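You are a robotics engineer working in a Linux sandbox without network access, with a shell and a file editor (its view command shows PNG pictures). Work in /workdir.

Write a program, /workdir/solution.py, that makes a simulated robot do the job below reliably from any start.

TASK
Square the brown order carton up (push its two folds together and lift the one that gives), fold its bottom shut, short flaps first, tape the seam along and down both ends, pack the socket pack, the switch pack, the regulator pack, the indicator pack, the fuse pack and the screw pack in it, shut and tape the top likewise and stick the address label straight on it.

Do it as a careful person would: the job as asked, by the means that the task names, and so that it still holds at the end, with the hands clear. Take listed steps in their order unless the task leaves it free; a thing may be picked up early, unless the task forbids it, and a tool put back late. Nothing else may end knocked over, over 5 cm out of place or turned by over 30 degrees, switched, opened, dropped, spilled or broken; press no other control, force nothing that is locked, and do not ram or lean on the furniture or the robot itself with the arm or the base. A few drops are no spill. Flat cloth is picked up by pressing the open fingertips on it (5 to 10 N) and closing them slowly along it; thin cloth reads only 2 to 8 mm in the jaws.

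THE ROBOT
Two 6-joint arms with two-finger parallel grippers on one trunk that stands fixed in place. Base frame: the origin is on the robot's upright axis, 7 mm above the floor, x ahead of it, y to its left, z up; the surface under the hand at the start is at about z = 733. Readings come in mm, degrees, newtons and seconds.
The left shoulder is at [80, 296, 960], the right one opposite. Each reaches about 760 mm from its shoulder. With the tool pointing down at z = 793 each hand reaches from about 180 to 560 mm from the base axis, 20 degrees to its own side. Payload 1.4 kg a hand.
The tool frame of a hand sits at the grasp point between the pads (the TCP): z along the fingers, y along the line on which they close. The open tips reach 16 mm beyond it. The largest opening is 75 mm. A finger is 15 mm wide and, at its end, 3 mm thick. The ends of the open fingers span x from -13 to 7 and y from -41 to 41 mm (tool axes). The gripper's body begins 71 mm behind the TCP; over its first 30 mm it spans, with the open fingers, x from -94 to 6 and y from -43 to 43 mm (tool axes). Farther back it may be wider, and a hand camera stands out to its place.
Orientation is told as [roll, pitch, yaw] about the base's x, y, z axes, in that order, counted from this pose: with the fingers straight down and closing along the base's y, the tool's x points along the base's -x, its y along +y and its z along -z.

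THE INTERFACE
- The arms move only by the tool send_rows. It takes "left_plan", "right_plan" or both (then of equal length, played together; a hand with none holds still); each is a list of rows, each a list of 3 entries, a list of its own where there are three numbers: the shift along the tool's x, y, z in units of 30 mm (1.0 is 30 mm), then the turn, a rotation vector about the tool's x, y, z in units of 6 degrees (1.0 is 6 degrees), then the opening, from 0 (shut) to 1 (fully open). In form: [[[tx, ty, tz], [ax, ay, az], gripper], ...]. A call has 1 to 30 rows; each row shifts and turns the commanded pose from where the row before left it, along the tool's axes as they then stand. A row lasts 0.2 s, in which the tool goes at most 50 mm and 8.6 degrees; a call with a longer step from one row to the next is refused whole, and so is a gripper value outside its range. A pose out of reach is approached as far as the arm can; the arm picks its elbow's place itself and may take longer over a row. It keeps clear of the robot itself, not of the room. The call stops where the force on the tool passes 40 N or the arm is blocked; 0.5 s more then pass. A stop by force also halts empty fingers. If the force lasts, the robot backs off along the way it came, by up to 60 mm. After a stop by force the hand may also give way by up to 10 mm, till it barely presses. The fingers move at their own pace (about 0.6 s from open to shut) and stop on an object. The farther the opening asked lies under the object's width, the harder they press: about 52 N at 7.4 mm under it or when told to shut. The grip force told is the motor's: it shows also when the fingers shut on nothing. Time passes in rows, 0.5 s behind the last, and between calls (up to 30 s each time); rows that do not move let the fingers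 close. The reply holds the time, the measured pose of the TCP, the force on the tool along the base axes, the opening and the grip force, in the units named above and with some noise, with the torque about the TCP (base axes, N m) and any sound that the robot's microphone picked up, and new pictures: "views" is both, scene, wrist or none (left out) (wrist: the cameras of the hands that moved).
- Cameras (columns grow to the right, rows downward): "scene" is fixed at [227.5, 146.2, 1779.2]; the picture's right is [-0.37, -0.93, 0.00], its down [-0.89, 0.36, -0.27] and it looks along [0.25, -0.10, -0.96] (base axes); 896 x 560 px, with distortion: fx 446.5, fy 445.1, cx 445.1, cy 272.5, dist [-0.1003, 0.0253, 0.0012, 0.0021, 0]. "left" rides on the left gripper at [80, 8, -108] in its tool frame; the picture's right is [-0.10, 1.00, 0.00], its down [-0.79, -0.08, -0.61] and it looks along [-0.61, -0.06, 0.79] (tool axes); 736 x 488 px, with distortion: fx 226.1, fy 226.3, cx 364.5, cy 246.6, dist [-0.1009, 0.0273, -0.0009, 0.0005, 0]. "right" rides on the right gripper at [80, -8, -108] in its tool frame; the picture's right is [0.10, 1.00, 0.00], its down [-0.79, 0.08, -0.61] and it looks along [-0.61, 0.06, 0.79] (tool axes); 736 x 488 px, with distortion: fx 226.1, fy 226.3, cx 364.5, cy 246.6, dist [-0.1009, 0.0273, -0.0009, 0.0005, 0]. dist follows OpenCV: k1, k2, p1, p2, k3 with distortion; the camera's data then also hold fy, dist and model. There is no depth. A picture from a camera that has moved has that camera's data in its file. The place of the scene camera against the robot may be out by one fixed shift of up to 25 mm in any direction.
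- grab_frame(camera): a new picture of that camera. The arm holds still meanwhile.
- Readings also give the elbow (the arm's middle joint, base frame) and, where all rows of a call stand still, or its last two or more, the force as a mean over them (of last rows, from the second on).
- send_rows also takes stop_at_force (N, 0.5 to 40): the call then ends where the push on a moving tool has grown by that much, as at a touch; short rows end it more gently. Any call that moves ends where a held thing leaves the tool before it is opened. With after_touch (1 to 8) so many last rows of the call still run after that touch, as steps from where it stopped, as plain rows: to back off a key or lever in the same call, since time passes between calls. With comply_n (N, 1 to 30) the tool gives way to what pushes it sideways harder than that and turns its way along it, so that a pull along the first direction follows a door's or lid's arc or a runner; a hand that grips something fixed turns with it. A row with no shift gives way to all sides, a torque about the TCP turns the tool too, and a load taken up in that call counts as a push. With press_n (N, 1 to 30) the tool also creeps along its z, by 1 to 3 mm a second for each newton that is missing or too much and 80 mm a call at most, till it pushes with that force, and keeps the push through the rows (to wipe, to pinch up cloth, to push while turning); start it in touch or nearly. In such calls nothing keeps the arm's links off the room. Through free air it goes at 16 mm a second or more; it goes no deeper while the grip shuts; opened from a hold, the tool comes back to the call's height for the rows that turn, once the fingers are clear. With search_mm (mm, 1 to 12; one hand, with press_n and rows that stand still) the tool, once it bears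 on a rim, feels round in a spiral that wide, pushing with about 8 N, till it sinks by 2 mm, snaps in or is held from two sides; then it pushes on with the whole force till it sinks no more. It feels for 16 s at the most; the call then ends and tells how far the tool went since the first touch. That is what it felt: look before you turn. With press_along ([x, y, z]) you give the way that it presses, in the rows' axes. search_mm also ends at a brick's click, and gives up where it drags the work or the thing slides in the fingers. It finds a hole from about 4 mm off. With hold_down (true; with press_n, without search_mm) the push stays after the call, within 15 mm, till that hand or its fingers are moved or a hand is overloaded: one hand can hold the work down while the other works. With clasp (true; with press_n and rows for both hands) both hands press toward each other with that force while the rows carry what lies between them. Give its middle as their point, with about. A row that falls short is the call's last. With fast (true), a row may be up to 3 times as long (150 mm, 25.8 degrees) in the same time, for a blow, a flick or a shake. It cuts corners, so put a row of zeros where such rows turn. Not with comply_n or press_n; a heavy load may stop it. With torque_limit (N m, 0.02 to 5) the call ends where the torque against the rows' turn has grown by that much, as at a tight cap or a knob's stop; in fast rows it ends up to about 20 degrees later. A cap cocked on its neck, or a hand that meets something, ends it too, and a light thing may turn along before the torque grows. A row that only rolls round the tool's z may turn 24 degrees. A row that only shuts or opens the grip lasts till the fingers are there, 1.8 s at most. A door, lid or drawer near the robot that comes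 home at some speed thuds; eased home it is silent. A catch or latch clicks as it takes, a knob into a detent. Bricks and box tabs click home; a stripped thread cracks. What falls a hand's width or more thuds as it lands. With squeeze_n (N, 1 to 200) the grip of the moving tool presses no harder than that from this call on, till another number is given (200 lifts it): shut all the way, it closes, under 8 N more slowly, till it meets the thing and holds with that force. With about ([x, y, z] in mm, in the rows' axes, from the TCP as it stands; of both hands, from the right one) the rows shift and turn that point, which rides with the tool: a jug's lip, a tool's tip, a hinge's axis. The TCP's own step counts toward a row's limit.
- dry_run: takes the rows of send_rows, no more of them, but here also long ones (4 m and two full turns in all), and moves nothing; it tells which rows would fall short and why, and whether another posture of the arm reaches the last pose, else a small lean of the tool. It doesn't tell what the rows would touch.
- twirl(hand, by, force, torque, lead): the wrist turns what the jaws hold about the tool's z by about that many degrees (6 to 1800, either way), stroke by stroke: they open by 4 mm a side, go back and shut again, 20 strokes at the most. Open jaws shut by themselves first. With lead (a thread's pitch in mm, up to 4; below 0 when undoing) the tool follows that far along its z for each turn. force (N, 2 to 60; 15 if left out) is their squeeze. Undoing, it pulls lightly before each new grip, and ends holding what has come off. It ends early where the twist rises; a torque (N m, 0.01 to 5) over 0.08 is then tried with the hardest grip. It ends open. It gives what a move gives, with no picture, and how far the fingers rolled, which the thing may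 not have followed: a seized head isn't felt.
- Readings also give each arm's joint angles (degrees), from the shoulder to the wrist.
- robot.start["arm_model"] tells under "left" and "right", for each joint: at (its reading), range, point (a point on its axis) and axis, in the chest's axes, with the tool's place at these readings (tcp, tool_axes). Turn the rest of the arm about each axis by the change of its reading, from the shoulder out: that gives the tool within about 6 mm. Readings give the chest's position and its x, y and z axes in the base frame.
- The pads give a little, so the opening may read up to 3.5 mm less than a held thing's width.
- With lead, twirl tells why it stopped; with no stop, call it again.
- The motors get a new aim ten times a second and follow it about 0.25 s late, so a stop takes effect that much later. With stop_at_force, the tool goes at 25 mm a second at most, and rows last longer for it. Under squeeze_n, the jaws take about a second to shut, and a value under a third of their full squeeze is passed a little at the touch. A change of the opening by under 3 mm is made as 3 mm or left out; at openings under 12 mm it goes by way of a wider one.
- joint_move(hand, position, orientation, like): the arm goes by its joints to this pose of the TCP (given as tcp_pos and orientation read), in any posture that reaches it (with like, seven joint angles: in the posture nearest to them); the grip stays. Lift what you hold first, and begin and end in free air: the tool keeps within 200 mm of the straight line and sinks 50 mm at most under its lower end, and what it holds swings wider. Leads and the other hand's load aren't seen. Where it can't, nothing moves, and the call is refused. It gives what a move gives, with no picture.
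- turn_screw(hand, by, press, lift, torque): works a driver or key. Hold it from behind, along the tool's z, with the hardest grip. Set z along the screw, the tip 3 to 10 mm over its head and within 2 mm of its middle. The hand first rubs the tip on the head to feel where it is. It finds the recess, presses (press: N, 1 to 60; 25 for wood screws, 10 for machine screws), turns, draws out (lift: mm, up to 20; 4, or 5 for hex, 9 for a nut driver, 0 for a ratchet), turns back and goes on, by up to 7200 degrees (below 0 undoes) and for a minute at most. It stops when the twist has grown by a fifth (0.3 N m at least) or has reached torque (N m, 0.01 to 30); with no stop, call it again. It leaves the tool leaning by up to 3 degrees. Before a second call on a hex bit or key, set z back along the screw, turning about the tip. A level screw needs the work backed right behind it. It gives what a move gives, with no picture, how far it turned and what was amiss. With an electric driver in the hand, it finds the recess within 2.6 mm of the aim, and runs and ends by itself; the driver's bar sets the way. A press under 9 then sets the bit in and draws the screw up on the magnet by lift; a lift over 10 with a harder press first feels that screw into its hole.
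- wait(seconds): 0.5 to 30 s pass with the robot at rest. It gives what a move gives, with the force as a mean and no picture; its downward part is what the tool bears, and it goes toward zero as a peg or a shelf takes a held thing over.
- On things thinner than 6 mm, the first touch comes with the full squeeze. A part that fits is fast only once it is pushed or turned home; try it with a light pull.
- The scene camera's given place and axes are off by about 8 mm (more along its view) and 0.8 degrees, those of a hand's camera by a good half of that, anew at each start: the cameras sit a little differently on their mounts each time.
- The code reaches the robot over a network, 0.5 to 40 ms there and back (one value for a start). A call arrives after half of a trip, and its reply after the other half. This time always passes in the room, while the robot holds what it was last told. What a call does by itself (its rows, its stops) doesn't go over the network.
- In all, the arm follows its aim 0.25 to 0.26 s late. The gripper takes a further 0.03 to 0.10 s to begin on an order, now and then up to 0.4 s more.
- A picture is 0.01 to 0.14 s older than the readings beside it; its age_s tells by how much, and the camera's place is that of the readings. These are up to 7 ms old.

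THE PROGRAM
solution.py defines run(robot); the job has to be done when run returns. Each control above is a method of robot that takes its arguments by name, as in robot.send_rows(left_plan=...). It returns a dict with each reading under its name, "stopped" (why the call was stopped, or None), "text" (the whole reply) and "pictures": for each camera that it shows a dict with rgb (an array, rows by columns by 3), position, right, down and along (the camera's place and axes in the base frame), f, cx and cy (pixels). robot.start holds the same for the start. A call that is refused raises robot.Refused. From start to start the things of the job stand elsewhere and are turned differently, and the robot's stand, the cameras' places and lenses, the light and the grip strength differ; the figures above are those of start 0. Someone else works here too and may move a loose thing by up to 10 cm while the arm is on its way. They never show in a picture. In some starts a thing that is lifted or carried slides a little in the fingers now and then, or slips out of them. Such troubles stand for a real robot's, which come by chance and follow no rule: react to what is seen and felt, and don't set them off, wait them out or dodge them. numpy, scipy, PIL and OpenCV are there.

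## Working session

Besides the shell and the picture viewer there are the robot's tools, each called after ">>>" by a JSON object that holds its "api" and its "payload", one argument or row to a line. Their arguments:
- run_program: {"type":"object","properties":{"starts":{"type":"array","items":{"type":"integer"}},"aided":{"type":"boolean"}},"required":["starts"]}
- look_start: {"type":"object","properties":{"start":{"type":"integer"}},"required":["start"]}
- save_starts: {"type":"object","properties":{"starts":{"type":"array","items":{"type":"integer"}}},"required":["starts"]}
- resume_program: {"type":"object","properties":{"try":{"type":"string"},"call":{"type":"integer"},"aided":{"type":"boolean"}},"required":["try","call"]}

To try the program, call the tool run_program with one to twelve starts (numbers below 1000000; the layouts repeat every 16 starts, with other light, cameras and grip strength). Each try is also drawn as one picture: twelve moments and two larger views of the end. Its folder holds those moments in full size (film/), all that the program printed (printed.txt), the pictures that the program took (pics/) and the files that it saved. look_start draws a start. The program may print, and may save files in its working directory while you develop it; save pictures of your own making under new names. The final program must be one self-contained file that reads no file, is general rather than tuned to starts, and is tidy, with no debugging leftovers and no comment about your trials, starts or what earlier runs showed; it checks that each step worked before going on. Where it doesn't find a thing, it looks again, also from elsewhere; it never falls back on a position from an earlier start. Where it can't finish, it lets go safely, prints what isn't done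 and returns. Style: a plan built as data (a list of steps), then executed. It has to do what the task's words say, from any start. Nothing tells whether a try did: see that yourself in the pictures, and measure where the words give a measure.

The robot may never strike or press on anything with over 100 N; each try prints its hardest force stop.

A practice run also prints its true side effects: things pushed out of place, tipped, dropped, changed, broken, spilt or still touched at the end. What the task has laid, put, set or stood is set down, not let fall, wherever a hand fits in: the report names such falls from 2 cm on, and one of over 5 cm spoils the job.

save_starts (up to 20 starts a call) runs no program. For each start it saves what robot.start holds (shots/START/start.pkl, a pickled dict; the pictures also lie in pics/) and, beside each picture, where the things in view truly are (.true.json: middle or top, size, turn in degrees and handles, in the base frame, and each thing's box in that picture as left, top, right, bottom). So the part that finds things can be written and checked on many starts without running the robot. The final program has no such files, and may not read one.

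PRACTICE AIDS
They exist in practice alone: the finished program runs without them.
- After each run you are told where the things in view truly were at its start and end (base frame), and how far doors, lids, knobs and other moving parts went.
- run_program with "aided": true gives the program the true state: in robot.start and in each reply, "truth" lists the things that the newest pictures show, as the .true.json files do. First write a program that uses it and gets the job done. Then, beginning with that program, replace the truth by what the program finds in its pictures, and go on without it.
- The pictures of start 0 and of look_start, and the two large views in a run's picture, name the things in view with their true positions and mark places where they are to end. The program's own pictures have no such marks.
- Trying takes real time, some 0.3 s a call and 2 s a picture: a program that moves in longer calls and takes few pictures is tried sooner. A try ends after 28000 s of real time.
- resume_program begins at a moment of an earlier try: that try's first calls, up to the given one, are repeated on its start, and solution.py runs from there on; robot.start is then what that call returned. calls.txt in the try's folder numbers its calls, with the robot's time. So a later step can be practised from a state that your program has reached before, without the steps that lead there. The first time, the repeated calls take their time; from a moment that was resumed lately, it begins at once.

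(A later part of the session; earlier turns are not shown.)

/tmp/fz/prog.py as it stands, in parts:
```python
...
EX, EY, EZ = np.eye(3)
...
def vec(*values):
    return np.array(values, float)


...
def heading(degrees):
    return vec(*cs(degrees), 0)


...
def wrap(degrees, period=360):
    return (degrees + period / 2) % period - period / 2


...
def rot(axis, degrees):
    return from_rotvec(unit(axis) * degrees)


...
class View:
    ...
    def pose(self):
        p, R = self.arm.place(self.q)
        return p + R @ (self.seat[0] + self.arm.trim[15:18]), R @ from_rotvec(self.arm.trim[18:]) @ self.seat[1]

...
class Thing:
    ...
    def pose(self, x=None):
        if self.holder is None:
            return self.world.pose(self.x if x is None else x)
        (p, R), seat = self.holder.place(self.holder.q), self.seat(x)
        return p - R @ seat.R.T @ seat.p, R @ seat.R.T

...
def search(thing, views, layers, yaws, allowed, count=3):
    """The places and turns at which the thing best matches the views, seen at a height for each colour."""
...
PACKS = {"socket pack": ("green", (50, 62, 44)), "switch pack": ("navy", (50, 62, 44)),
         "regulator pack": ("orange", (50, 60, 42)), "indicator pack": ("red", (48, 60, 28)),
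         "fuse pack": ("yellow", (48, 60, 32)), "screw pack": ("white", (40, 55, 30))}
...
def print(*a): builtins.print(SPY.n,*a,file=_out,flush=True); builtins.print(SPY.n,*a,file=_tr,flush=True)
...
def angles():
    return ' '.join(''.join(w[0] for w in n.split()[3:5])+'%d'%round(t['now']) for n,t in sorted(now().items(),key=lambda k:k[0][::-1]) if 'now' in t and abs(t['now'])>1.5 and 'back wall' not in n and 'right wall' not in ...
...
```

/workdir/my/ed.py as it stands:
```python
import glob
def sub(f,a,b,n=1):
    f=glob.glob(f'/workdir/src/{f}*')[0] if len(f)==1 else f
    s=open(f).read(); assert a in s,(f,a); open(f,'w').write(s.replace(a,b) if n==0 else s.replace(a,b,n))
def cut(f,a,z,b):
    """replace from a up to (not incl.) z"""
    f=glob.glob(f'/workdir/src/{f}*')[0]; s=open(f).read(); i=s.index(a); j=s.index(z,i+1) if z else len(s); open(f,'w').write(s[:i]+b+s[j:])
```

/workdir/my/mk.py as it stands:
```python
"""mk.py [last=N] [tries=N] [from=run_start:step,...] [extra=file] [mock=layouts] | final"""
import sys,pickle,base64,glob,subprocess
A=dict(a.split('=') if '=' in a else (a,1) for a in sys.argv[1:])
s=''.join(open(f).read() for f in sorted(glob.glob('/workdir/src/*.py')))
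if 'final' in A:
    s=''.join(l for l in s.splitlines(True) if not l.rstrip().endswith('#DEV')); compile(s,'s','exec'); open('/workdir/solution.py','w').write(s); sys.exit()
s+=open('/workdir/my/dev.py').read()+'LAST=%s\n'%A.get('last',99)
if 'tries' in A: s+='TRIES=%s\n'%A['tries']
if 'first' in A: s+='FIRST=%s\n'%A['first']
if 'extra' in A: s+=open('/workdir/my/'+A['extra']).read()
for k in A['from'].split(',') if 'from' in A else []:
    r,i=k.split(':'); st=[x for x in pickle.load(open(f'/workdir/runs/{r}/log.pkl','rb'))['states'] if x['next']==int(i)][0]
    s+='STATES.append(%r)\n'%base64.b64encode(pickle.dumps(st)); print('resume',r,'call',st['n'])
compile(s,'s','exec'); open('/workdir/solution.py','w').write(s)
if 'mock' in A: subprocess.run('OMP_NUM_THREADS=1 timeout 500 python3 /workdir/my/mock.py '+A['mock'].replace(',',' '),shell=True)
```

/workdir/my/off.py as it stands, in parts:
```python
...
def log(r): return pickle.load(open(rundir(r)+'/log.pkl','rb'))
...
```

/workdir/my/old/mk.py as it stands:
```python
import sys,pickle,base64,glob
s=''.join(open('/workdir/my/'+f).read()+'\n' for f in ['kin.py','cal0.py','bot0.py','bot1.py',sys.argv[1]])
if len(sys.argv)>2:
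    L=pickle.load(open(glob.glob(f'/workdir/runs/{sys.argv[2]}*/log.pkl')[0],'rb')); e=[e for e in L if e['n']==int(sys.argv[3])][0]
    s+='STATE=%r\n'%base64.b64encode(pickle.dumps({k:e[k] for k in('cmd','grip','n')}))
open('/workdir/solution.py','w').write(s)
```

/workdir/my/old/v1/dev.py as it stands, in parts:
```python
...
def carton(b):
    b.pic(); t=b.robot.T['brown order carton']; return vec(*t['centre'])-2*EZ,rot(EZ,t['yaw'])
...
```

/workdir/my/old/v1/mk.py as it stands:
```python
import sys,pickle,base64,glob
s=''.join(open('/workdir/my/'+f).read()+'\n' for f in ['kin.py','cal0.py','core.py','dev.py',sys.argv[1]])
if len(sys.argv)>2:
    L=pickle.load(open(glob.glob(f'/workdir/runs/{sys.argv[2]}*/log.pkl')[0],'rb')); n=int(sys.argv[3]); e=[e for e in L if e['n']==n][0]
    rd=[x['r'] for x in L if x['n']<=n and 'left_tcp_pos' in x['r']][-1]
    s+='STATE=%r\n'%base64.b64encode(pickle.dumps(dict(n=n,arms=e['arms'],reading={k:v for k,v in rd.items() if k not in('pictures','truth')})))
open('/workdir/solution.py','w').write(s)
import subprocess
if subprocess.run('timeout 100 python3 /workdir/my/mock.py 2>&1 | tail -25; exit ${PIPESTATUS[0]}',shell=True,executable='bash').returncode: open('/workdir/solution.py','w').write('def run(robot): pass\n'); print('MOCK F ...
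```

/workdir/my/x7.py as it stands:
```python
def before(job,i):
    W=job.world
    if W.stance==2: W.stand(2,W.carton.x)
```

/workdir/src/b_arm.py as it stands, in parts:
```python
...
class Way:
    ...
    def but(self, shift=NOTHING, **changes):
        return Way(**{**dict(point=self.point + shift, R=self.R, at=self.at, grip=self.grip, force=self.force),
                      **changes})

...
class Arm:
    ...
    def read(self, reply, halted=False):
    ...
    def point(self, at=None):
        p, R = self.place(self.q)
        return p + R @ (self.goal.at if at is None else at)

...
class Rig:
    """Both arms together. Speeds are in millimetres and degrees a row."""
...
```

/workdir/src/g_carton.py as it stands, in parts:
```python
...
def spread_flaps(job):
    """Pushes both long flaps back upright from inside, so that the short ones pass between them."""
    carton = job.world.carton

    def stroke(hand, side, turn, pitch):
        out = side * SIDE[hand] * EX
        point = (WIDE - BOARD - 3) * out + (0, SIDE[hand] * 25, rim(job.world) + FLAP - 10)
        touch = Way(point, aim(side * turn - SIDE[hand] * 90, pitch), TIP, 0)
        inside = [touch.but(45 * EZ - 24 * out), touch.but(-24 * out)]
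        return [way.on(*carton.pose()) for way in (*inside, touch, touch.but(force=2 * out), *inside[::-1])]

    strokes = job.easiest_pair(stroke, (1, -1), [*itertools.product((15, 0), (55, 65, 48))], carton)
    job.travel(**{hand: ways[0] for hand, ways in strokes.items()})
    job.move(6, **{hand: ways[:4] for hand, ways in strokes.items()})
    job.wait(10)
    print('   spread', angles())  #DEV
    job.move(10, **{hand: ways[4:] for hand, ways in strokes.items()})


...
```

```bash
cd /workdir && grep -v "fold 10.0 7.0 7.0\|see [tl]" runs/107_start166/trace.txt | cut -c1-130 | head -24
```

```text
417 resumed 0.0 [array([0, 0, 0]), array([0, -0, 0])]
417 == 22 fold the short top flaps t960 real 0
420      fold 10.0 3.0 3.0 8.1 9.1 54.2 -0.5 50.6 -0.6 lw87 lb90 rb90 bt6 lt2 rt2
421      fold 10.0 4.3 4.3 7.6 9.3 55.6 -0.5 50.9 -1.6 lw87 lb90 rb90 bt6 lt2 rt2
422      fold 10.0 5.6 5.6 7.6 9.4 55.4 -0.0 50.2 -1.7 lw87 lb90 rb90 bt6 lt2 rt2
423      fold 10.0 6.8 6.8 7.7 9.4 54.9 0.1 48.8 -1.6 lw87 lb90 rb90 bt6 lt3 rt2
474 fold the short top flaps: a flap does not give
486    see carton [420 13 -0 93 5 4 0 0] d [-1 -0 0] 0.69 err [1 -3 -0] 
486   !route right 0 (0, 1) [16, 4] [372 -12 961]
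490    spread lw87 ft-4
494    see carton [421 13 -0 93 4 5 0 0] d [0 -0 -0] 0.79 err [2 -3 -0] lw87 rb90 bt4
497      fold 14.1 3.0 3.0 13.6 12.9 49.8 -3.0 49.2 -2.7 lw87 lb90 rb90 bt4 lt2 rt2
498      fold 14.1 5.0 5.0 13.4 12.8 48.8 -2.4 48.6 -1.8 lw87 lb90 rb90 bt4 lt2 rt2
499      fold 14.1 7.0 6.9 13.5 13.4 47.1 1.2 47.1 -0.9 lw87 lb90 rb90 bt4 lt2 rt2
500      fold 14.1 7.0 7.0 13.8 13.4 47.0 1.5 47.0 -1.0 lw87 lb90 rb90 bt4 lt2 rt2
501      fold 14.1 7.0 7.0 13.8 13.4 47.0 1.5 47.0 -1.0 lw87 lb90 rb90 bt4 lt2 rt2
502      fold 14.1 7.0 7.0 13.8 13.4 47.0 1.5 47.0 -1.0 lw87 lb90 rb90 bt4 lt2 rt2
503      fold 14.1 7.0 7.0 13.8 13.4 47.0 1.5 47.0 -1.0 lw87 lb90 rb90 bt4 lt2 rt2
504      fold 14.1 7.0 7.0 13.7 13.4 47.0 1.5 47.0 -1.0 lw87 lb90 rb90 bt4 lt2 rt2
505      fold 14.1 7.0 7.0 13.7 13.4 47.0 1.5 47.0 -1.0 lw87 lb90 rb90 bt4 lt2 rt2
506      fold 14.1 7.0 7.0 13.7 13.4 47.0 1.5 47.0 -1.0 lw87 lb90 rb90 bt4 lt2 rt2
507      fold 14.1 7.0 7.0 13.7 13.4 47.0 1.5 47.0 -1.0 lw87 lb90 rb90 bt4 lt2 rt2
508      fold 14.1 7.0 7.0 13.7 13.4 47.0 1.5 47.0 -1.0 lw87 lb90 rb90 bt4 lt2 rt2
509      fold 14.1 7.0 7.0 13.7 13.4 47.0 1.5 47.0 -1.0 lw87 lb90 rb90 bt4 lt2 rt2
```

```bash
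cd /workdir && grep "spread\|see carton" runs/107_start166/trace.txt | cut -c1-130 | tail -3; python3 - <<'E'
import sys; sys.path.insert(0,'my')
from ed import sub,cut
sub('g','touch.but(force=2 * out)','touch.but(14 * out, force=3.5 * out)')
sub('g','"""Pushes both long flaps back upright from inside,','"""Bends both long flaps a little outward,')
open('my/x7.py','w').write('''
def before(job,i):
    mv=Rig.move
    def move(job,speed=30,turn=6,**r):
        for k in range(len(r['left'])):
            mv(job,speed,turn,**{h:w[k] for h,w in r.items()}); o,A=job.world.carton.pose()
            print('   k',k,*[(a.point()-o)@A for a in job.arm.values()],*[a.goal.R[:,2]*100 for a in job.arm.values()],angles())
    Rig.move=move; spread_flaps(job); Rig.move=mv; job.world.loose=(4,5)
''')
E
python3 my/mk.py from=106_start166:22 last=22 tries=1 extra=x7.py
```

```text
563    see carton [420 13 -0 93 4 4 0 0] d [-0 0 -0] 0.71 err [1 -3 -0] 
567    spread lw87 ft-4
571    see carton [421 12 -0 92 4 4 0 0] d [0 -0 -0] 0.78 err [1 -4 -0] lw87 rb90 bt4
resume 106_start166 call 417
```

>>> {"api": "resume_program", "payload": {
  "try": "106_start166",
  "call": 417,
  "aided": true
}}

```text
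start 166: the program ran to its end; ended at 1068 s after 37 calls; force stops 0; side effects: none; picture: runs/108_start166/film.png
truly, at the start (base frame, mm): brown order carton middle [427.0, 55.0, 744.0], turned -86.0 degrees; socket pack middle [499.0, 358.0, 765.0], turned -110.0 degrees; brown order carton inside top [380.0, 51.0, 821.0], turned -86.0 degrees; switch pack middle [389.0, 435.0, 765.0], turned -139.0 degrees; regulator pack middle [399.0, 272.0, 764.0], turned 33.0 degrees; indicator pack middle [494.0, 244.0, 757.0], turned -35.0 degrees; fuse pack middle [601.0, 265.0, 759.0], turned 12.0 degrees; screw pack middle [277.0, 410.0, 758.0], turned -1.0 degrees; address label middle [443.0, -443.0, 818.0], turned -88.0 degrees; brown order carton back bottom flap middle [346.0, -101.0, 753.0], turned to 0.0 degrees (shut 90.0, open 0.0); brown order carton front bottom flap middle [336.0, 48.0, 744.0], turned to 0.0 degrees (shut 90.0, open 0.0); brown order carton right bottom flap middle [353.0, -136.0, 747.0], turned to -0.0 degrees (shut 90.0, open 0.0); brown order carton left bottom flap middle [338.0, 84.0, 751.0], turned to 0.0 degrees (shut 90.0, open 0.0); brown order carton back wall middle [437.0, -95.0, 753.0], turned to 178.0 degrees (shut 90.0, open 0.0); brown order carton left wall middle [425.0, 90.0, 751.0], turned to 2.0 degrees (shut 90.0, open 0.0); brown order carton back top flap middle [529.0, -89.0, 753.0], turned to 0.0 degrees (shut 90.0, open 0.0)
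truly, at the end (base frame, mm): brown order carton middle [498.0, 16.0, 797.0], turned -91.0 degrees; socket pack middle [465.0, 47.0, 771.0], turned -90.0 degrees; fuse pack middle [465.0, 19.0, 809.0], turned -88.0 degrees; screw pack middle [400.0, 16.0, 804.0], turned 179.0 degrees; address label middle [443.0, -443.0, 818.0], turned -88.0 degrees; brown order carton back top flap middle [343.0, 12.0, 889.0], turned to -1.4 degrees (shut 90.0, open 0.0); brown order carton left top flap middle [424.0, 88.0, 853.0], turned to 80.8 degrees (shut 90.0, open 0.0); brown order carton right top flap middle [419.0, -60.0, 846.0], turned to 91.6 degrees (shut 90.0, open 0.0); brown order carton back wall middle [344.0, 12.0, 798.0], turned to 92.6 degrees (shut 90.0, open 0.0); brown order carton right wall middle [420.0, -98.0, 798.0], turned to 87.4 degrees (shut 90.0, open 0.0); brown order carton front top flap middle [499.0, 16.0, 889.0], turned to -1.4 degrees (shut 90.0, open 0.0); brown order carton left wall middle [422.0, 126.0, 798.0], turned to 87.4 degrees (shut 90.0, open 0.0); brown order carton right bottom flap middle [419.0, -60.0, 748.0], turned to 89.7 degrees (shut 90.0, open 0.0); brown order carton left bottom flap middle [424.0, 88.0, 748.0], turned to 89.7 degrees (shut 90.0, open 0.0)
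truly, parts that move: brown order carton back bottom flap turns from 90 (shut) to 0 (open) degrees: 0 at the start, 0 to 0 on the way, 0 at the end; brown order carton front bottom flap turns from 90 (shut) to 0 (open) degrees: 0 at the start, 0 to 0 on the way, 0 at the end; brown order carton right bottom flap turns from 90 (shut) to 0 (open) degrees: -0 at the start, -0 to 89.9 on the way, 89.7 at the end; brown order carton left bottom flap turns from 90 (shut) to 0 (open) degrees: 0 at the start, 0 to 89.9 on the way, 89.7 at the end; brown order carton back wall turns from 90 (shut) to 0 (open) degrees: 178 at the start, 92.6 to 178 on the way, 92.6 at the end; brown order carton left wall turns from 90 (shut) to 0 (open) degrees: 2 at the start, 2 to 87.4 on the way, 87.4 at the end; brown order carton back top flap turns from 90 (shut) to 0 (open) degrees: 0 at the start, -10.9 to 6.4 on the way, -1.4 at the end; brown order carton right top flap turns from 90 (shut) to 0 (open) degrees: -0 at the start, -0 to 150.6 on the way, 91.6 at the end
```

```bash
cd /workdir && grep -v "fold .* 7.0 7.0\|see [tl]" runs/108_start166/trace.txt | cut -c1-130 | head -16; tail -4 runs/108_start166/trace.txt | cut -c1-130
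```

```text
417 resumed 0.0 [array([0, 0, 0]), array([0, -0, 0])]
417 == 22 fold the short top flaps t960 real 0
417   !route right 4 (0, 1) [16, 4] [373 -12 961]
420    k 0 [46 24 219] [-49 -25 217] [15 -55 -82] [-15 55 -82] lw87 lb90 rb90 bt6
421    k 1 [47 25 172] [-49 -24 173] [15 -55 -82] [-15 55 -82] lw87 lb90 rb90 bt6
422    k 2 [69 26 172] [-68 -25 171] [15 -55 -82] [-15 55 -82] lw87 lb90 rb90 bt4
423    k 3 [83 26 171] [-84 -25 170] [15 -55 -82] [-15 55 -82] lw87 lb90 rb90 bt-10 ft-11
424    spread lw87 lb90 rb90 bt-10 ft-11
425    k 0 [47 27 168] [-51 -25 172] [15 -55 -82] [-15 55 -82] lw87 lb90 rb90
426    k 1 [46 27 209] [-48 -26 217] [15 -55 -82] [-15 55 -82] lw87 lb90 rb90
426   !route left 4 (0, 1) [4, 4] [469 38 961]
426   !route right 4 (0, 1) [4, 4] [373 -12 961]
430    spread lw87 lb90 rb90 bt-11 ft-11
434    see carton [421 12 -1 93 1 2 0 0] d [-0 -1 -0] 0.78 err [1 -4 0] lw87 lb90 rb90
437      fold 11.3 3.0 3.0 -0.3 0.1 59.6 1.2 60.3 3.2 lw87 lb90 rb90 lt11 rt11
438      fold 23.3 3.0 3.0 4.8 4.4 53.4 1.5 55.8 -0.7 lw87 lb90 rb90 lt18 rt18
450      fold 149.0 7.0 3.3 16.7 0.1 57.2 -9.2 57.5 2.4 lw87 lb90 rb90 lt134 rt150
450    held [7 3] [132 149] lw87 lb90 rb90 lt134 rt150
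454    see carton [421 13 -1 93 92 92 0 0] d [-0 0 0] 0.74 err [1 -4 0] lw87 lb90 rb90 lt81 rt92
454 == end t1068 real 168
```

```bash
cd /workdir && sed -i 's/touch.but(45 \* EZ - 24 \* out)/touch.but(70 * EZ - 24 * out)/' src/g_carton.py && cat > my/pp.py <<'E'
exec(open('/workdir/my/off.py').read())
import re
R=[]
for d in sorted(glob.glob('/workdir/runs/*')):
    r=os.path.basename(d)
    if int(r[:3])<int(sys.argv[1]) or not os.path.exists(d+'/log.pkl'): continue
    L=log(r); N={s['next']:s['n'] for s in L['states']}
    if 15 not in N or 23 not in N: continue
    P={}
    for e in L['shots']:
        T=e['truth']
        if N[15]<e['n']<=N[22] and 'brown order carton' in T:
            t=T['brown order carton']; c=vec(*t['centre'])-76.75*heading(t['yaw']+90); A=rot(EZ,t['yaw']+90)
            w=[T[k] for k in('brown order carton left wall','brown order carton right wall') if k in T]
            if not w: continue
            mid=np.mean([((vec(*k['centre'])-c)@A)[1]+(111.75 if 'right' in k['name'] else -111.75) for k in w])
            for n in PACKS:
                if n in T:
                    p=(vec(*T[n]['centre'])-c)@A
                    if abs(p[1])<110 and abs(p[0])<75 and p[2]<30: P[n]=(p[1]-mid,wrap(T[n]['yaw']-t['yaw'],90))
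    m=re.search(r'== 22 .*?held \[.*?\] \[(\d+) (\d+)\]',open(d+'/out.txt').read(),re.S)
    R.append((int(m[1]),int(m[2]),*[P.get(n,(np.nan,))[0] for n in PACKS]))
R=np.array(sorted(R)); np.set_printoptions(formatter={'float':lambda v:'%.1f'%v})
print(len(R)); print(np.nanpercentile(R,(0,10,50,90,100),axis=0)); print(R[(R[:,:2]<140).any(1)])
E
python3 my/pp.py 92;  python3 my/mk.py from=106_start169:27 last=27 tries=3
```

```text
54
[[133.0 126.0 11.0 -50.0 1.8 -62.5 -3.1 -5.6]
 [146.3 148.0 27.4 -26.8 3.5 -60.4 -0.7 -1.8]
 [149.0 149.0 31.0 -23.1 8.7 -57.8 3.2 1.9]
 [150.0 150.7 33.4 -19.8 11.3 -55.4 5.9 7.4]
 [151.0 152.0 34.8 -17.8 14.4 -52.5 7.3 9.0]]
[[133.0 151.0 34.0 -19.0 8.0 -57.0 3.0 3.0]
 [134.0 148.0 33.5 -19.6 6.9 -57.8 4.5 -3.2]
 [134.0 149.0 34.3 -18.8 9.4 -55.5 5.2 7.4]
 [134.0 150.0 34.3 -17.8 10.4 -53.4 6.2 6.4]
 [134.0 152.0 34.8 -18.2 3.6 -57.6 2.8 4.6]
 [149.0 126.0 11.0 -50.0 6.0 -58.0 -3.0 4.0]]
resume 106_start169 call 544
```

>>> {"api": "resume_program", "payload": {
  "try": "106_start169",
  "call": 544,
  "aided": true
}}

```text
start 169: the program ran to its end; ended at 1309 s after 31 calls; force stops 0; side effects: none; picture: runs/109_start169/film.png
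truly, at the start (base frame, mm): brown order carton middle [393.0, 2.0, 735.0], turned -93.0 degrees; socket pack middle [305.0, 208.0, 755.0], turned -88.0 degrees; brown order carton inside top [346.0, 5.0, 811.0], turned -93.0 degrees; switch pack middle [317.0, 401.0, 755.0], turned 124.0 degrees; regulator pack middle [598.0, 79.0, 754.0], turned 57.0 degrees; indicator pack middle [490.0, 281.0, 747.0], turned 145.0 degrees; fuse pack middle [420.0, 174.0, 749.0], turned -61.0 degrees; screw pack middle [608.0, 161.0, 748.0], turned -24.0 degrees; address label middle [438.0, -506.0, 808.0], turned -93.0 degrees; brown order carton back bottom flap middle [293.0, -142.0, 744.0], turned to 0.0 degrees (shut 90.0, open 0.0); brown order carton left wall middle [395.0, 37.0, 741.0], turned to 2.0 degrees (shut 90.0, open 0.0); brown order carton left bottom flap middle [308.0, 42.0, 741.0], turned to 0.0 degrees (shut 90.0, open 0.0); brown order carton front bottom flap middle [302.0, 7.0, 735.0], turned to 0.0 degrees (shut 90.0, open 0.0); brown order carton left top flap middle [482.0, 32.0, 741.0], turned to 0.0 degrees (shut 90.0, open 0.0); brown order carton back wall middle [384.0, -148.0, 744.0], turned to 178.0 degrees (shut 90.0, open 0.0); brown order carton front top flap middle [484.0, -3.0, 735.0], turned to 0.0 degrees (shut 90.0, open 0.0)
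truly, at the end (base frame, mm): brown order carton middle [485.0, -1.0, 788.0], turned -96.0 degrees; address label middle [438.0, -506.0, 808.0], turned -93.0 degrees; red tape gun middle [630.0, -397.0, 762.0], turned -71.0 degrees; label feeder middle [464.0, -508.0, 770.0], turned -93.0 degrees; carton leaflet middle [772.0, -95.0, 866.0], turned -93.0 degrees; brown order carton right wall middle [397.0, -108.0, 788.0], turned to 87.5 degrees (shut 90.0, open 0.0); brown order carton right top flap middle [399.0, -70.0, 835.0], turned to 93.5 degrees (shut 90.0, open 0.0); brown order carton front top flap middle [447.0, 3.0, 841.0], turned to 89.7 degrees (shut 90.0, open 0.0); brown order carton back top flap middle [370.0, 5.0, 841.0], turned to 90.2 degrees (shut 90.0, open 0.0); brown order carton back wall middle [332.0, 9.0, 788.0], turned to 92.5 degrees (shut 90.0, open 0.0)
truly, parts that move: brown order carton back bottom flap turns from 90 (shut) to 0 (open) degrees: 0 at the start, 0 to 90.4 on the way, 90 at the end; brown order carton left wall turns from 90 (shut) to 0 (open) degrees: 2 at the start, 2 to 135 on the way, 87.5 at the end; brown order carton left bottom flap turns from 90 (shut) to 0 (open) degrees: 0 at the start, 0 to 148.7 on the way, 89.7 at the end; brown order carton front bottom flap turns from 90 (shut) to 0 (open) degrees: 0 at the start, 0 to 90.4 on the way, 90 at the end; brown order carton left top flap turns from 90 (shut) to 0 (open) degrees: 0 at the start, -1.5 to 133.5 on the way, 89.9 at the end; brown order carton back wall turns from 90 (shut) to 0 (open) degrees: 178 at the start, 45 to 178 on the way, 92.5 at the end; brown order carton front top flap turns from 90 (shut) to 0 (open) degrees: 0 at the start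, -0.3 to 90.3 on the way, 89.7 at the end; brown order carton back top flap turns from 90 (shut) to 0 (open) degrees: 0 at the start, -0.1 to 90.4 on the way, 90.2 at the end
```

```bash
cd /workdir && cut -c1-130 runs/109_start169/trace.txt | head -20
```

```text
544 resumed 0.0 [array([-0, 0, 0]), array([0, -0, -0])]
544 == 27 put the tape gun back t1250 real 0
546    see tape [592 -330 -70] d [6 -10 1] 0.27 err [11 -10 1] 
548    see tape [587 -323 -70] d [1 -3 1] 0.59  
549 put the tape gun back: the right hand is held up
561    see carton [409 -1 -5 92 90 90 90 90] d [-0 1 1] 0.67  
561    see tape [585 -322 -71] d [-2 1 -1] 0.67  
561    see label [436 -512 -4] d [-0 -0 0] 0.83 err [-0 -1 -1] 
562 put the tape gun back: the right hand is held up
574    see carton [409 -2 -6 92 90 90 90 90] d [-1 -1 -0] 0.68  
574    see tape [585 -323 -71] d [-1 -0 0] 0.69  
574    see label [436 -512 -4] d [0 0 0] 0.80 err [-0 -1 -1] 
575 put the tape gun back: the right hand is held up
575 FAILED
575 == end t1309 real 48
```

```bash
cd /workdir && ls my runs | tail -60 && wc -l src/* && cat src/f_things.py
```

```text
094_start126
095_start113
096_start128
096_start129
096_start130
096_start131
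096_start132
096_start133
096_start134
096_start135
096_start136
096_start137
096_start138
096_start139
097_start140
097_start141
097_start142
097_start143
097_start144
097_start145
097_start146
097_start147
097_start148
097_start149
097_start150
097_start151
098_start145
099_start145
100_start145
101_start145
102_start148
102_start152
102_start153
102_start154
102_start155
102_start156
102_start157
102_start158
102_start159
102_start160
102_start161
102_start164
103_start155
104_start155
105_start155
106_start162
106_start163
106_start165
106_start166
106_start167
106_start168
106_start169
106_start170
106_start171
106_start172
106_start173
106_start175
107_start166
108_start166
109_start169
   206 src/a_kin.py
   271 src/b_arm.py
   309 src/c_see.py
   307 src/d_world.py
   174 src/e_job.py
   444 src/f_things.py
   422 src/g_carton.py
   190 src/h_plan.py
  2323 total


# ---------------------------------------------------------------- taking things and setting them down

def hover(way):
    return way.but(38 * EZ - 30 * way.R[:, 2], grip=min(75, way.grip + 36))


def squared(grasp):
    """The grasp once the jaws have shut: they turn the thing until its sides lie flat on the pads."""
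    across = grasp.R[:, 1]
    return grasp.but(R=from_rotvec(np.degrees(cross(across, across.round()))) @ grasp.R)


def grasp_ease(job, hand, grasp, x, scene):
    way = grasp.on(*job.world.pose(x)).but(grip=min(75, grasp.grip + 20))
    ease = job.ease(hand, [way, hover(way)], scene)
    return ease if ease < 0 else min(ease, job.ease(hand, [way.but(8 * EZ)], scene, 0))


def usable(job, hand, thing, grasps, *places, least=5):
    """Those grasps that suit the thing where it lies and at these places, the easy ones first."""
    scene = job.scene(thing)
    eases = [min([grasp_ease(job, hand, grasp, thing.x, scene),
                  *(grasp_ease(job, hand, squared(grasp), x, scene) for x in places)]) for grasp in grasps]
    return [grasps[i] for i in sorted(range(len(grasps)), key=lambda i: -min(eases[i], 12)) if eases[i] >= least]


def holds(arm, width):
    return -5 < arm.width - width < 4.5


def reseat(thing):
    """Tells the arm where the weight and the bulk of what it holds now are."""
    seat, (weight, middle) = thing.seat(), thing.weight
    thing.holder.load = weight, (middle - seat.p) @ seat.R
    thing.holder.cargo = np.column_stack([(thing.bulk[:, :3] - seat.p) @ seat.R, thing.bulk[:, 3]])


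def part_with(thing):
    """Notes that the thing is out of the hand, about where the hand had it."""
    origin, axes = thing.pose()
    thing.holder.unload()
    thing.holder, thing.x = None, vec(*origin[:2], bearing(axes[:, 0]))


def straddle(job, hand, thing, grasp):
    """Brings the open jaws down on either side of the thing."""
    job.approach(thing, **{hand: hover(grasp.on(*thing.pose()))})
    way = grasp.on(*thing.pose())
    job.move(14, **{hand: [hover(way).but(-20 * EZ), way.but(grip=min(75, way.grip + 20))]})
    trace('reach', *(job.arm[hand].point() - way.point))  #DEV
    return way


def take(job, hand, thing, grasp, squeeze):
    """Takes a thing up; if a finger comes down on something, the hand first rises and looks again."""
    arm, way = job.arm[hand], straddle(job, hand, thing, grasp)
    if arm.point()[2] - way.point[2] > 8:
        print('  !landed', arm.point() - way.point)  #DEV
        job.move(14, **{hand: hover(way)})
        way = straddle(job, hand, thing, grasp)
    job.jaws(hand, 0, 6, squeeze_n=squeeze)
    miss = arm.point() - way.point  #DEV
    if not holds(arm, grasp.grip):
        raise Trouble(f"the jaws closed to {arm.width:.0f} mm on the {thing.name}")
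    thing.holder, thing.grasp, thing.source, thing.x = arm, squared(grasp), thing.x, np.zeros(3)
    reseat(thing)
    job.move(14, **{hand: hover(way).but(grip=0)})
    print('   took', thing.name, 'miss', miss, 'width', arm.width, terr(thing, now()))  #DEV
    check_hold(thing)


def check_hold(thing):
    if not holds(thing.holder, thing.grasp.grip):
        raise Trouble(f"the {thing.name} has slipped")


def gauge_seat(job, thing, views, least=0):
    """Measures how the thing sits between the jaws."""
    before = thing.x.copy()
    fit = refine(thing, views, job.world.things, (14, 8, 4, 3), vec(6, 6, 5))
    note(job.world, thing, before, fit)  #DEV
    if fit < .15:
        thing.x = before
    reseat(thing)
    if fit < least or (abs(thing.x) > (10, 10, 7.5)).any():
        raise Trouble(f"the {thing.name} has slid in the jaws")


def release(job, thing, play):
    """Opens the jaws by so much."""
    arm = thing.holder
    check_hold(thing)
    part_with(thing)
    job.jaws(arm.hand, 0, 1)
    job.jaws(arm.hand, min(75, thing.grasp.grip + play), squeeze_n=200)


def carry(job, hand, goal):
    """Low and level, so that what may slip has not far to fall; or else by any free way."""
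    arm, other, scene = job.arm[hand], job.other(hand), job.scene()
    for up in (0, 30, 45):
        ways = [arm.goal.toward(goal, t).but(up * EZ) for t in np.linspace(0, 1, 21)]
        if all(arm.slack(way) > 1 and min(scene.room(spheres), apart(spheres, other.balls(other.goal)) - 20) > 15
               for way in ways for spheres in [arm.balls(way)]):
            return job.move(22, 4.5, **{hand: [ways[0], ways[-1], goal]})
    return job.travel(**{hand: goal})


def put(job, thing, x):
    hand, way = thing.holder.hand, thing.seat().but(grip=0).on(*job.world.pose(x))
    carry(job, hand, hover(way).but(grip=0))
    job.move(12, **{hand: [way.but(30 * EZ), way.but(4 * EZ), way.but(EZ), way.but(-2 * EZ)]})
    print('   down', job.arm[hand].point() - way.point, terr(thing, now()))  #DEV
    if norm(job.arm[hand].point() - way.point) > 45:
        raise Trouble(f"the {thing.name} does not come down")
    release(job, thing, 20)
    job.move(20, **{hand: hover(way).but(grip=None)})


def berths(job, hand, thing, turns, room):
    """Free places for the thing within the hand's reach: first those with that much room around them."""
    world = job.world
    gap, inside = gaps([*work_zone(job), *world.solids(thing)]), gaps(world.brinks())
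    outline = np.vstack([np.linspace(solid[0], np.roll(solid[0], 1, 0), 4).reshape(-1, 3) for _, solid in thing.build()])
    places = []
    for azimuth, turn in itertools.product(SIDE[hand] * np.arange(-24, 80, 3), turns):
        middles, axes = shoulder(hand) + np.arange(220, 530, 12)[:, None] * heading(azimuth), rot(EZ, azimuth + turn)
        free = np.minimum(gap(middles[:, None] + outline @ axes.T).min(1), inside(middles + axes @ thing.weight[1]) - 25)
        places += [(-min(had, room), -k, abs(azimuth), *middle[:2], azimuth + turn)
                   for k, (middle, had) in enumerate(zip(middles, free)) if had >= 8]
    return [vec(*place[3:]) for place in sorted(places)]


def berth(job, hand, thing, grasps, later, turns, room):
    """One of the grasps, and a free place to take the thing to, at which one of the later grasps suits."""
    scene = job.scene(thing)
    for x in berths(job, hand, thing, turns, room):
        if any(grasp_ease(job, hand, grasp, x, scene) >= 11 for grasp in later):
            for grasp in grasps[:4]:
                if grasp_ease(job, hand, squared(grasp), x, scene) >= 9:
                    return grasp, x
    raise Trouble(f"there is no free place for the {thing.name}")


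def in_the_way(job, thing):
    return gaps(work_zone(job))(thing.corners()).min() < 2


# ---------------------------------------------------------------- the tape gun

# To carry the gun, the hand's camera is on the side of the handle's end; to tape, on that of the roll.
CARRYING = [Way(vec(along, 0, 24), aim(0, pitch), grip=20) for pitch, along in ((90, 30), (78, 32), (66, 35), (55, 38))]
TAPING = [Way(vec(35, 0, 24), aim(180, 105), grip=20)]


def gun_grasps(job, *places, least=2):
    """The grasps that suit the gun; if none of the usual ones does, those that lean another way."""
    usual = CARRYING + TAPING
    leaning = [Way(vec(30, 0, 24), aim(180, pitch), grip=20) for pitch in (90, 78, 118)]
    leaning += [grasp.but(3 * EZ, R=rot(EX, lean) @ grasp.R) for lean in (15, -15) for grasp in usual]
    suiting = partial(usable, job, "right", job.world.gun, least=least)
    return suiting(usual, *places) or suiting(leaning, *places)


def park_gun(job):
    """Leaves the gun beside the work, turned so that the hand can take it for taping."""
    gun = job.world.gun
    if not in_the_way(job, gun) and usable(job, "right", gun, TAPING):
        return
    grasp, x = berth(job, "right", gun, gun_grasps(job), TAPING, range(72, 289, 12), 30)
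    print('  park', x)  #DEV
    take_gun(job, grasp)
    put(job, gun, x)
    job.find(gun, job.views("right"))


def take_gun(job, grasp):
    gun = job.world.gun
    try:
        take(job, "right", gun, grasp, 200)
    finally:
        if job.gun_home is None and gun.holder:
            job.gun_home = gun.source


def return_gun(job):
    gun = job.world.gun
    if not usable(job, "right", gun, gun_grasps(job, job.gun_home, least=0)):
        grasp, x = berth(job, "right", gun, gun_grasps(job), CARRYING[2:3], (90, -90, 78, -78), 30)
        take_gun(job, grasp)
        put(job, gun, x)
    for grasp in gun_grasps(job, job.gun_home, least=0)[:1]:
        take_gun(job, grasp)
        put(job, gun, job.gun_home)
        job.find(gun, job.views("right"))
    if norm((gun.x - job.gun_home)[:2]) > 20 or abs(wrap(gun.x[2] - job.gun_home[2])) > 10:
        raise Trouble("the tape gun is not back in its place")


# ---------------------------------------------------------------- the packs

PACK_SQUEEZE = 14
# Where each pack is set down in the carton (across, along, over the table); and the fingers' pitch, lean and place on it.
# All stay out of the arcs through which the short flaps are over-bent. Those on the far side lie crosswise.
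SLOTS = {"socket pack": (32, 31, 5, 96, 15, -9), "switch pack": (32, -19, 5, 77, 15, -2),
         "regulator pack": (-27, 10, 5, 89, -8, -8), "indicator pack": (-28, -59, 7, 58, -11, 5),
         "fuse pack": (35, 1, 49, 89, 16, -3), "screw pack": (-24, 2, 47, 88, -4, -5)}
# The hand just fits the carton's length: where along it the hand's middle has to be, and how far behind the TCP that is.
HAND_MIDDLE = 5, 100


def pack_grasps(pack, pitches, azimuths=(90, -90), skews=(0,), back=-5, depth=26):
    x, y, z = size_of(pack)
    return [Way(max(9, z - depth) * EZ - back * heading(azimuth), aim(azimuth + skew, pitch), TIP, x if azimuth % 180 else y)
            for skew in skews for pitch in pitches for azimuth in azimuths]


def stands(pack):
    return size_of(pack) != PACKS[pack.name][1]


def next_grasps(pack):
    """The grasps for packing a pack or, if it stands on a narrow face, for laying it down."""
    if stands(pack):
        return pack_grasps(pack, [36], (0, 180), back=-3, depth=size_of(pack)[2] / 2)
    across, _, _, pitch, _, back = SLOTS[pack.name]
    return pack_grasps(pack, [pitch], (0, 180) if across > 0 else (90, -90), back=back, depth=12)


def lay_down(job, pack, grasp):
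    """Turns a standing pack about the line on which the jaws close, so far that the table lays it flat."""
    standing, pack.build = pack.build, pack_builds(pack.name)[0]
    _, length, height = size_of(pack)
    turned = pack_grasps(pack, (126, 112, 98), [0 if grasp.grip == length else 90], back=0, depth=height / 2 + 3)
    try:
        turned, x = berth(job, "left", pack, turned, pack_grasps(pack, [85], (0, 90, 180, -90)), (-90, 90, 0, 180), 28)
    finally:
        pack.build = standing
    take(job, "left", pack, grasp, PACK_SQUEEZE)
    pack.build, pack.grasp = pack_builds(pack.name)[0], turned
    reseat(pack)
    put(job, pack, x)


def from_shoulder(pack):
    return (pack.pose()[0] - shoulder("left")) * (1, 1, 0)


def free_pulls(job, pack):
    """The shifts by which a pack can slide without meeting anything; first those that bring it nearest."""
    gap, corners, line = gaps([*job.world.solids(pack), *job.world.brinks()]), pack.corners(), from_shoulder(pack)
    pulls = [far * heading(bearing(-line) + turn) for far in (30, 50, 70, 90, 110) for turn in range(-90, 91, 15)]
    pulls = [pull for pull in pulls if gap(corners + pull).min() >= 12
             and gap(corners + np.linspace(pull / 4, pull, 6)[:, None]).min() >= 4]
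    return sorted(pulls, key=lambda pull: max(400, norm(line + pull)) - min(30, gap(corners + pull).min()))


def tug(job, pack, push, pitches):
    """Pulls a pack nearer with a finger's pad on its top; tells whether it came along."""
    (*sides, height), (middle, axes), line = size_of(pack), pack.pose(), from_shoulder(pack)
    beside = 1 / max(abs(unit(line) @ axes)[:2] / (vec(*sides) / 2 + 6))
    pulls = free_pulls(job, pack)
    if not pulls:
        raise Trouble(f"the {pack.name} is hemmed in")

    def stroke(pull, pitch, roll):
        """Flat fingers bear with a pad only when they are open, the lower one beside the pack."""
        R, (c, s) = aim(bearing(line), pitch, roll), cs(pitch)
        grip = (height - 6) / c if pitch < 50 else 0
        spot = middle + (height + 2) * EZ + ((grip * s - beside) * unit(line) if grip else 6 * unit(pull))
        top = Way(spot, R, TIP + np.sign(R[2, 1]) * grip / 2 * EY, grip)
        drag = push * (unit(pull) / 3 - EZ)
        return [top.but(40 * EZ - 30 * unit(line)), top.but(10 * EZ), top, top.but(force=-push * EZ),
                top.but(pull / 8, force=drag), top.but(pull, force=drag), top.but(pull), top.but(pull + 45 * EZ)]

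    ways = job.easiest("left", stroke, [(pull, pitch, roll) for pull in pulls[:15] for pitch in pitches
                                        for roll in ((90, -90) if pitch < 80 else (0,))], enough=12)
    if min(map(job.left.slack, ways)) < -10:
        raise Trouble(f"the {pack.name} is out of reach")
    job.approach(pack, left=ways[0].but(grip=75))
    ways = [way.but(pack.pose()[0] - middle) for way in ways]
    job.travel(left=ways[0])
    job.move(10, left=ways[1:])
    pack.x[:2] += (ways[-1].point - ways[2].point)[:2]
    job.jaws("left", 75)
    job.find(pack, job.views("left"))
    return norm(pack.pose()[0] - middle) > 15


def draw_in(job, pack):
    if not any(tug(job, pack, *manner) for manner in ((3.5, (80, 75, 60, 50, 38, 32)), (5, (38, 32, 60)), (6, (32, 38, 75)))):
        raise Trouble(f"the {pack.name} does not come along")


def shift(job, pack):
    """Takes a pack to a free place beside the work; tells whether the hand could get at it."""
    grasps = usable(job, "left", pack, pack_grasps(pack, (85, 70, 58, 48, 100, 112), (90, -90, 0, 180))
                    + pack_grasps(pack, (70, 58, 48), skews=(12, -12)))
    if grasps:
        grasp, x = berth(job, "left", pack, grasps, next_grasps(pack), (-90, 90, 0, 180), 28)
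        print('  stage', pack.name, pack.x, x)  #DEV
        take(job, "left", pack, grasp, PACK_SQUEEZE)
        put(job, pack, x)
    return bool(grasps)


def make_room(job, pack):
    """Takes away one of the packs that hem this one in."""
    gap = gaps([pack.corners()])
    near = {other: gap(other.corners()).min() for other in job.world.things[3:] if other is not pack}
    if not any(shift(job, other) for other in sorted(near, key=near.get) if near[other] < 70):
        raise Trouble(f"the {pack.name} is hemmed in")


def ready(job, pack):
    """Sees to it that the pack lies beside the work, where the hand can take it for packing."""
    for _ in range(7):
        suiting = [] if in_the_way(job, pack) else usable(job, "left", pack, next_grasps(pack))
        if suiting and not stands(pack):
            return
        if suiting:
            print('  !lay down', pack.name, pack.x, size_of(pack))  #DEV
            lay_down(job, pack, suiting[0])
        elif not shift(job, pack):
            print('  draw', pack.name, pack.x)  #DEV
            (draw_in if free_pulls(job, pack) else make_room)(job, pack)
    raise Trouble(f"the {pack.name} is out of reach")


def gather_packs(job, only_in_the_way):
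    for pack in sorted(job.world.things[3:], key=lambda pack: norm(from_shoulder(pack))):
        if in_the_way(job, pack) or not only_in_the_way:
            ready(job, pack)


def shows(pack, view, spots):
    colour = PACKS[pack.name][0]
    return lookup(view.mask["pale" if colour == "white" else colour], view.project(spots))


def lies_inside(job, pack, view):
    """Whether a good patch of the pack's colour shows in the carton."""
    origin, axes = job.world.carton.pose()
    chart = shows(pack, view, origin + patch(66, 100, SLOTS[pack.name][2] + size_of(pack)[2]) @ axes.T)
    share = cv2.blur(chart, (41, 41), borderType=cv2.BORDER_CONSTANT).max()
    print('   inside %.2f' % share)  #DEV
    return share > .3


def off_middle(job, pack, view):
    """How far from the middle of the carton's length the pack lies."""
    (origin, axes), (across, _, height, *_) = job.world.carton.pose(), SLOTS[pack.name]
    spots = patch(18, 100, height + size_of(pack)[2] / 2) + 1.2 * across * EX
    rows = spots[shows(pack, view, origin + spots @ axes.T).mean(1) > .25, 0, 1]
    return np.median(rows) + 2 if len(rows) > 20 else 0


def in_carton(job, across, along, z, lean, grip=0):
    """A pose for the fingertips that keeps the gripper's body and camera between the short flaps."""
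    pitch = min(bearing((HAND_MIDDLE[0] - along, 110)), np.interp(z, (40, 60, 120, 150), (95, 101, 101, 80)))
    return Way(vec(across, along, z), rot(EY, -lean) @ aim(-90, pitch), TIP, grip).on(*job.world.carton.pose())


def lower_in(job, pack):
    """Takes the pack and sets it down in the carton; if the hand catches on a flap, it tries a little aside."""
    carton = job.world.carton
    across, along, height, pitch, lean, _ = SLOTS[pack.name]
    place_carton(job, packing_place(job), 30, 10)
    ready(job, pack)
    grasp = usable(job, "left", pack, next_grasps(pack))[0]
    take(job, "left", pack, grasp, PACK_SQUEEZE)

    def way(up, aside=0, share=1.0, shy=along < 0 < across):
        tilt = 14 + share * (lean - 14)
        origin = vec(18 + share * (across - 18), along - 15 * shy, height + grasp.grip / 2 * abs(cs(tilt)[1]) + up)
        held = pack.seat().but(grip=0).on(NOTHING, rot(EZ, 90 - bearing(grasp.R[:, 0])))
        body = held.p - HAND_MIDDLE[1] * held.R[:, 2]
        swing = bearing((body[2], origin[1] + body[1] - HAND_MIDDLE[0] - aside)) if share else min(0, 80 - pitch)
        return held.on(origin, rot(EY, -tilt) @ rot(EX, swing)).on(*carton.pose())

    gauge_seat(job, pack, job.approach(carton, left=way(205 - height, share=0),
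                                       right=job.gaze("right", carton.pose()[0] - 150 * EY)))
    job.move(12, left=way(190 - height, share=0))
    for aside in (0, 7, -7):
        above = way(60 - height / 4, aside)
        job.move(12, left=[way(115 - height, aside, .55), above, way(9, aside)])
        print('   near', aside, (job.left.point() - job.left.goal.point) @ carton.pose()[1], round(job.ease('left', [job.left.goal], job.scene())), job.left.q_goal, 'pitch', round(math.degrees(math.acos(-job.left.goal.R[:, 2] @ carton.pose()[1][:, 1]))))  #DEV
        if job.left.point()[2] - job.left.goal.point[2] < 10 or aside < 0:
            break
        job.move(12, left=above)
    job.move(8, left=[way(4, aside, shy=False), way(-1, aside, shy=False).but(force=-1.5 * EZ)])
    print('   down', (job.left.point() - job.left.goal.point) @ carton.pose()[1], terr(pack, now()))  #DEV
    release(job, pack, 5)
    job.move(12, left=above.but(grip=None))


def nudge(job, pack):
    """Pushes a pack against the far wall, which leaves room for the fingers beside it."""
    (_, length, height), (_, along, floor, *_, back) = PACKS[pack.name][1], SLOTS[pack.name]
    end, push = WIDE - BOARD - length - 6, .8 * job.world.carton.pose()[1][:, 0]
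    job.jaws("left", 0)
    job.move(8, left=[in_carton(job, across, along + back, floor + height + up, lean).but(force=pushing * push)
                      for across, up, lean, pushing in
                      ((-20, 16, 2, 0), (-20, -14, 2, 0), (end, -14, 5, 1), (end - 5, -10, 5, 0), (end, 25, 7, 0))])


def centre(job, pack, off):
    """Pushes a pack of the upper layer back to the middle of the carton's length, out of the short flaps' way."""
    size, (across, _, floor, _, lean, _) = PACKS[pack.name][1], SLOTS[pack.name]
    end, clear = size[across < 0] / 2 + 4, abs(off) + 13
    job.jaws("left", 0)
    job.move(8, left=[in_carton(job, .9 * across, np.sign(off) * (end + away), floor + size[2] + up, lean / 2)
                      for away, up in ((0, 35), (clear, 12), (clear, -14), (0, -14), (8, -10), (8, 35))])


def stow(job, name):
    world = job.world
    pack = next(pack for pack in world.packs if pack.name == name)
    across, along, floor, *_, back = SLOTS[name]

    def way_out():
        return [in_carton(job, 8, along + back, 150, 9, 40), in_carton(job, 18, along + back, 225, 14, 40)]

    if gaps([world.carton.corners()])(pack.pose()[0]) > 0:
        lower_in(job, pack)
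    else:
        job.travel(left=way_out()[1])
        job.move(16, left=way_out()[0])
    if across > 0:
        nudge(job, pack)
    for pushes in range(3):
        job.move(16, left=way_out())
        view, = job.views("left")
        if not lies_inside(job, pack, view):
            raise Trouble(f"the {name} is not in the carton")
        off = off_middle(job, pack, view)
        print('   off', off)  #DEV
        if floor < 40 or pushes == 2 or not 7 < abs(off) < 45:
            break
        job.move(16, left=way_out()[0])
        centre(job, pack, off)
    world.things.remove(pack)
```

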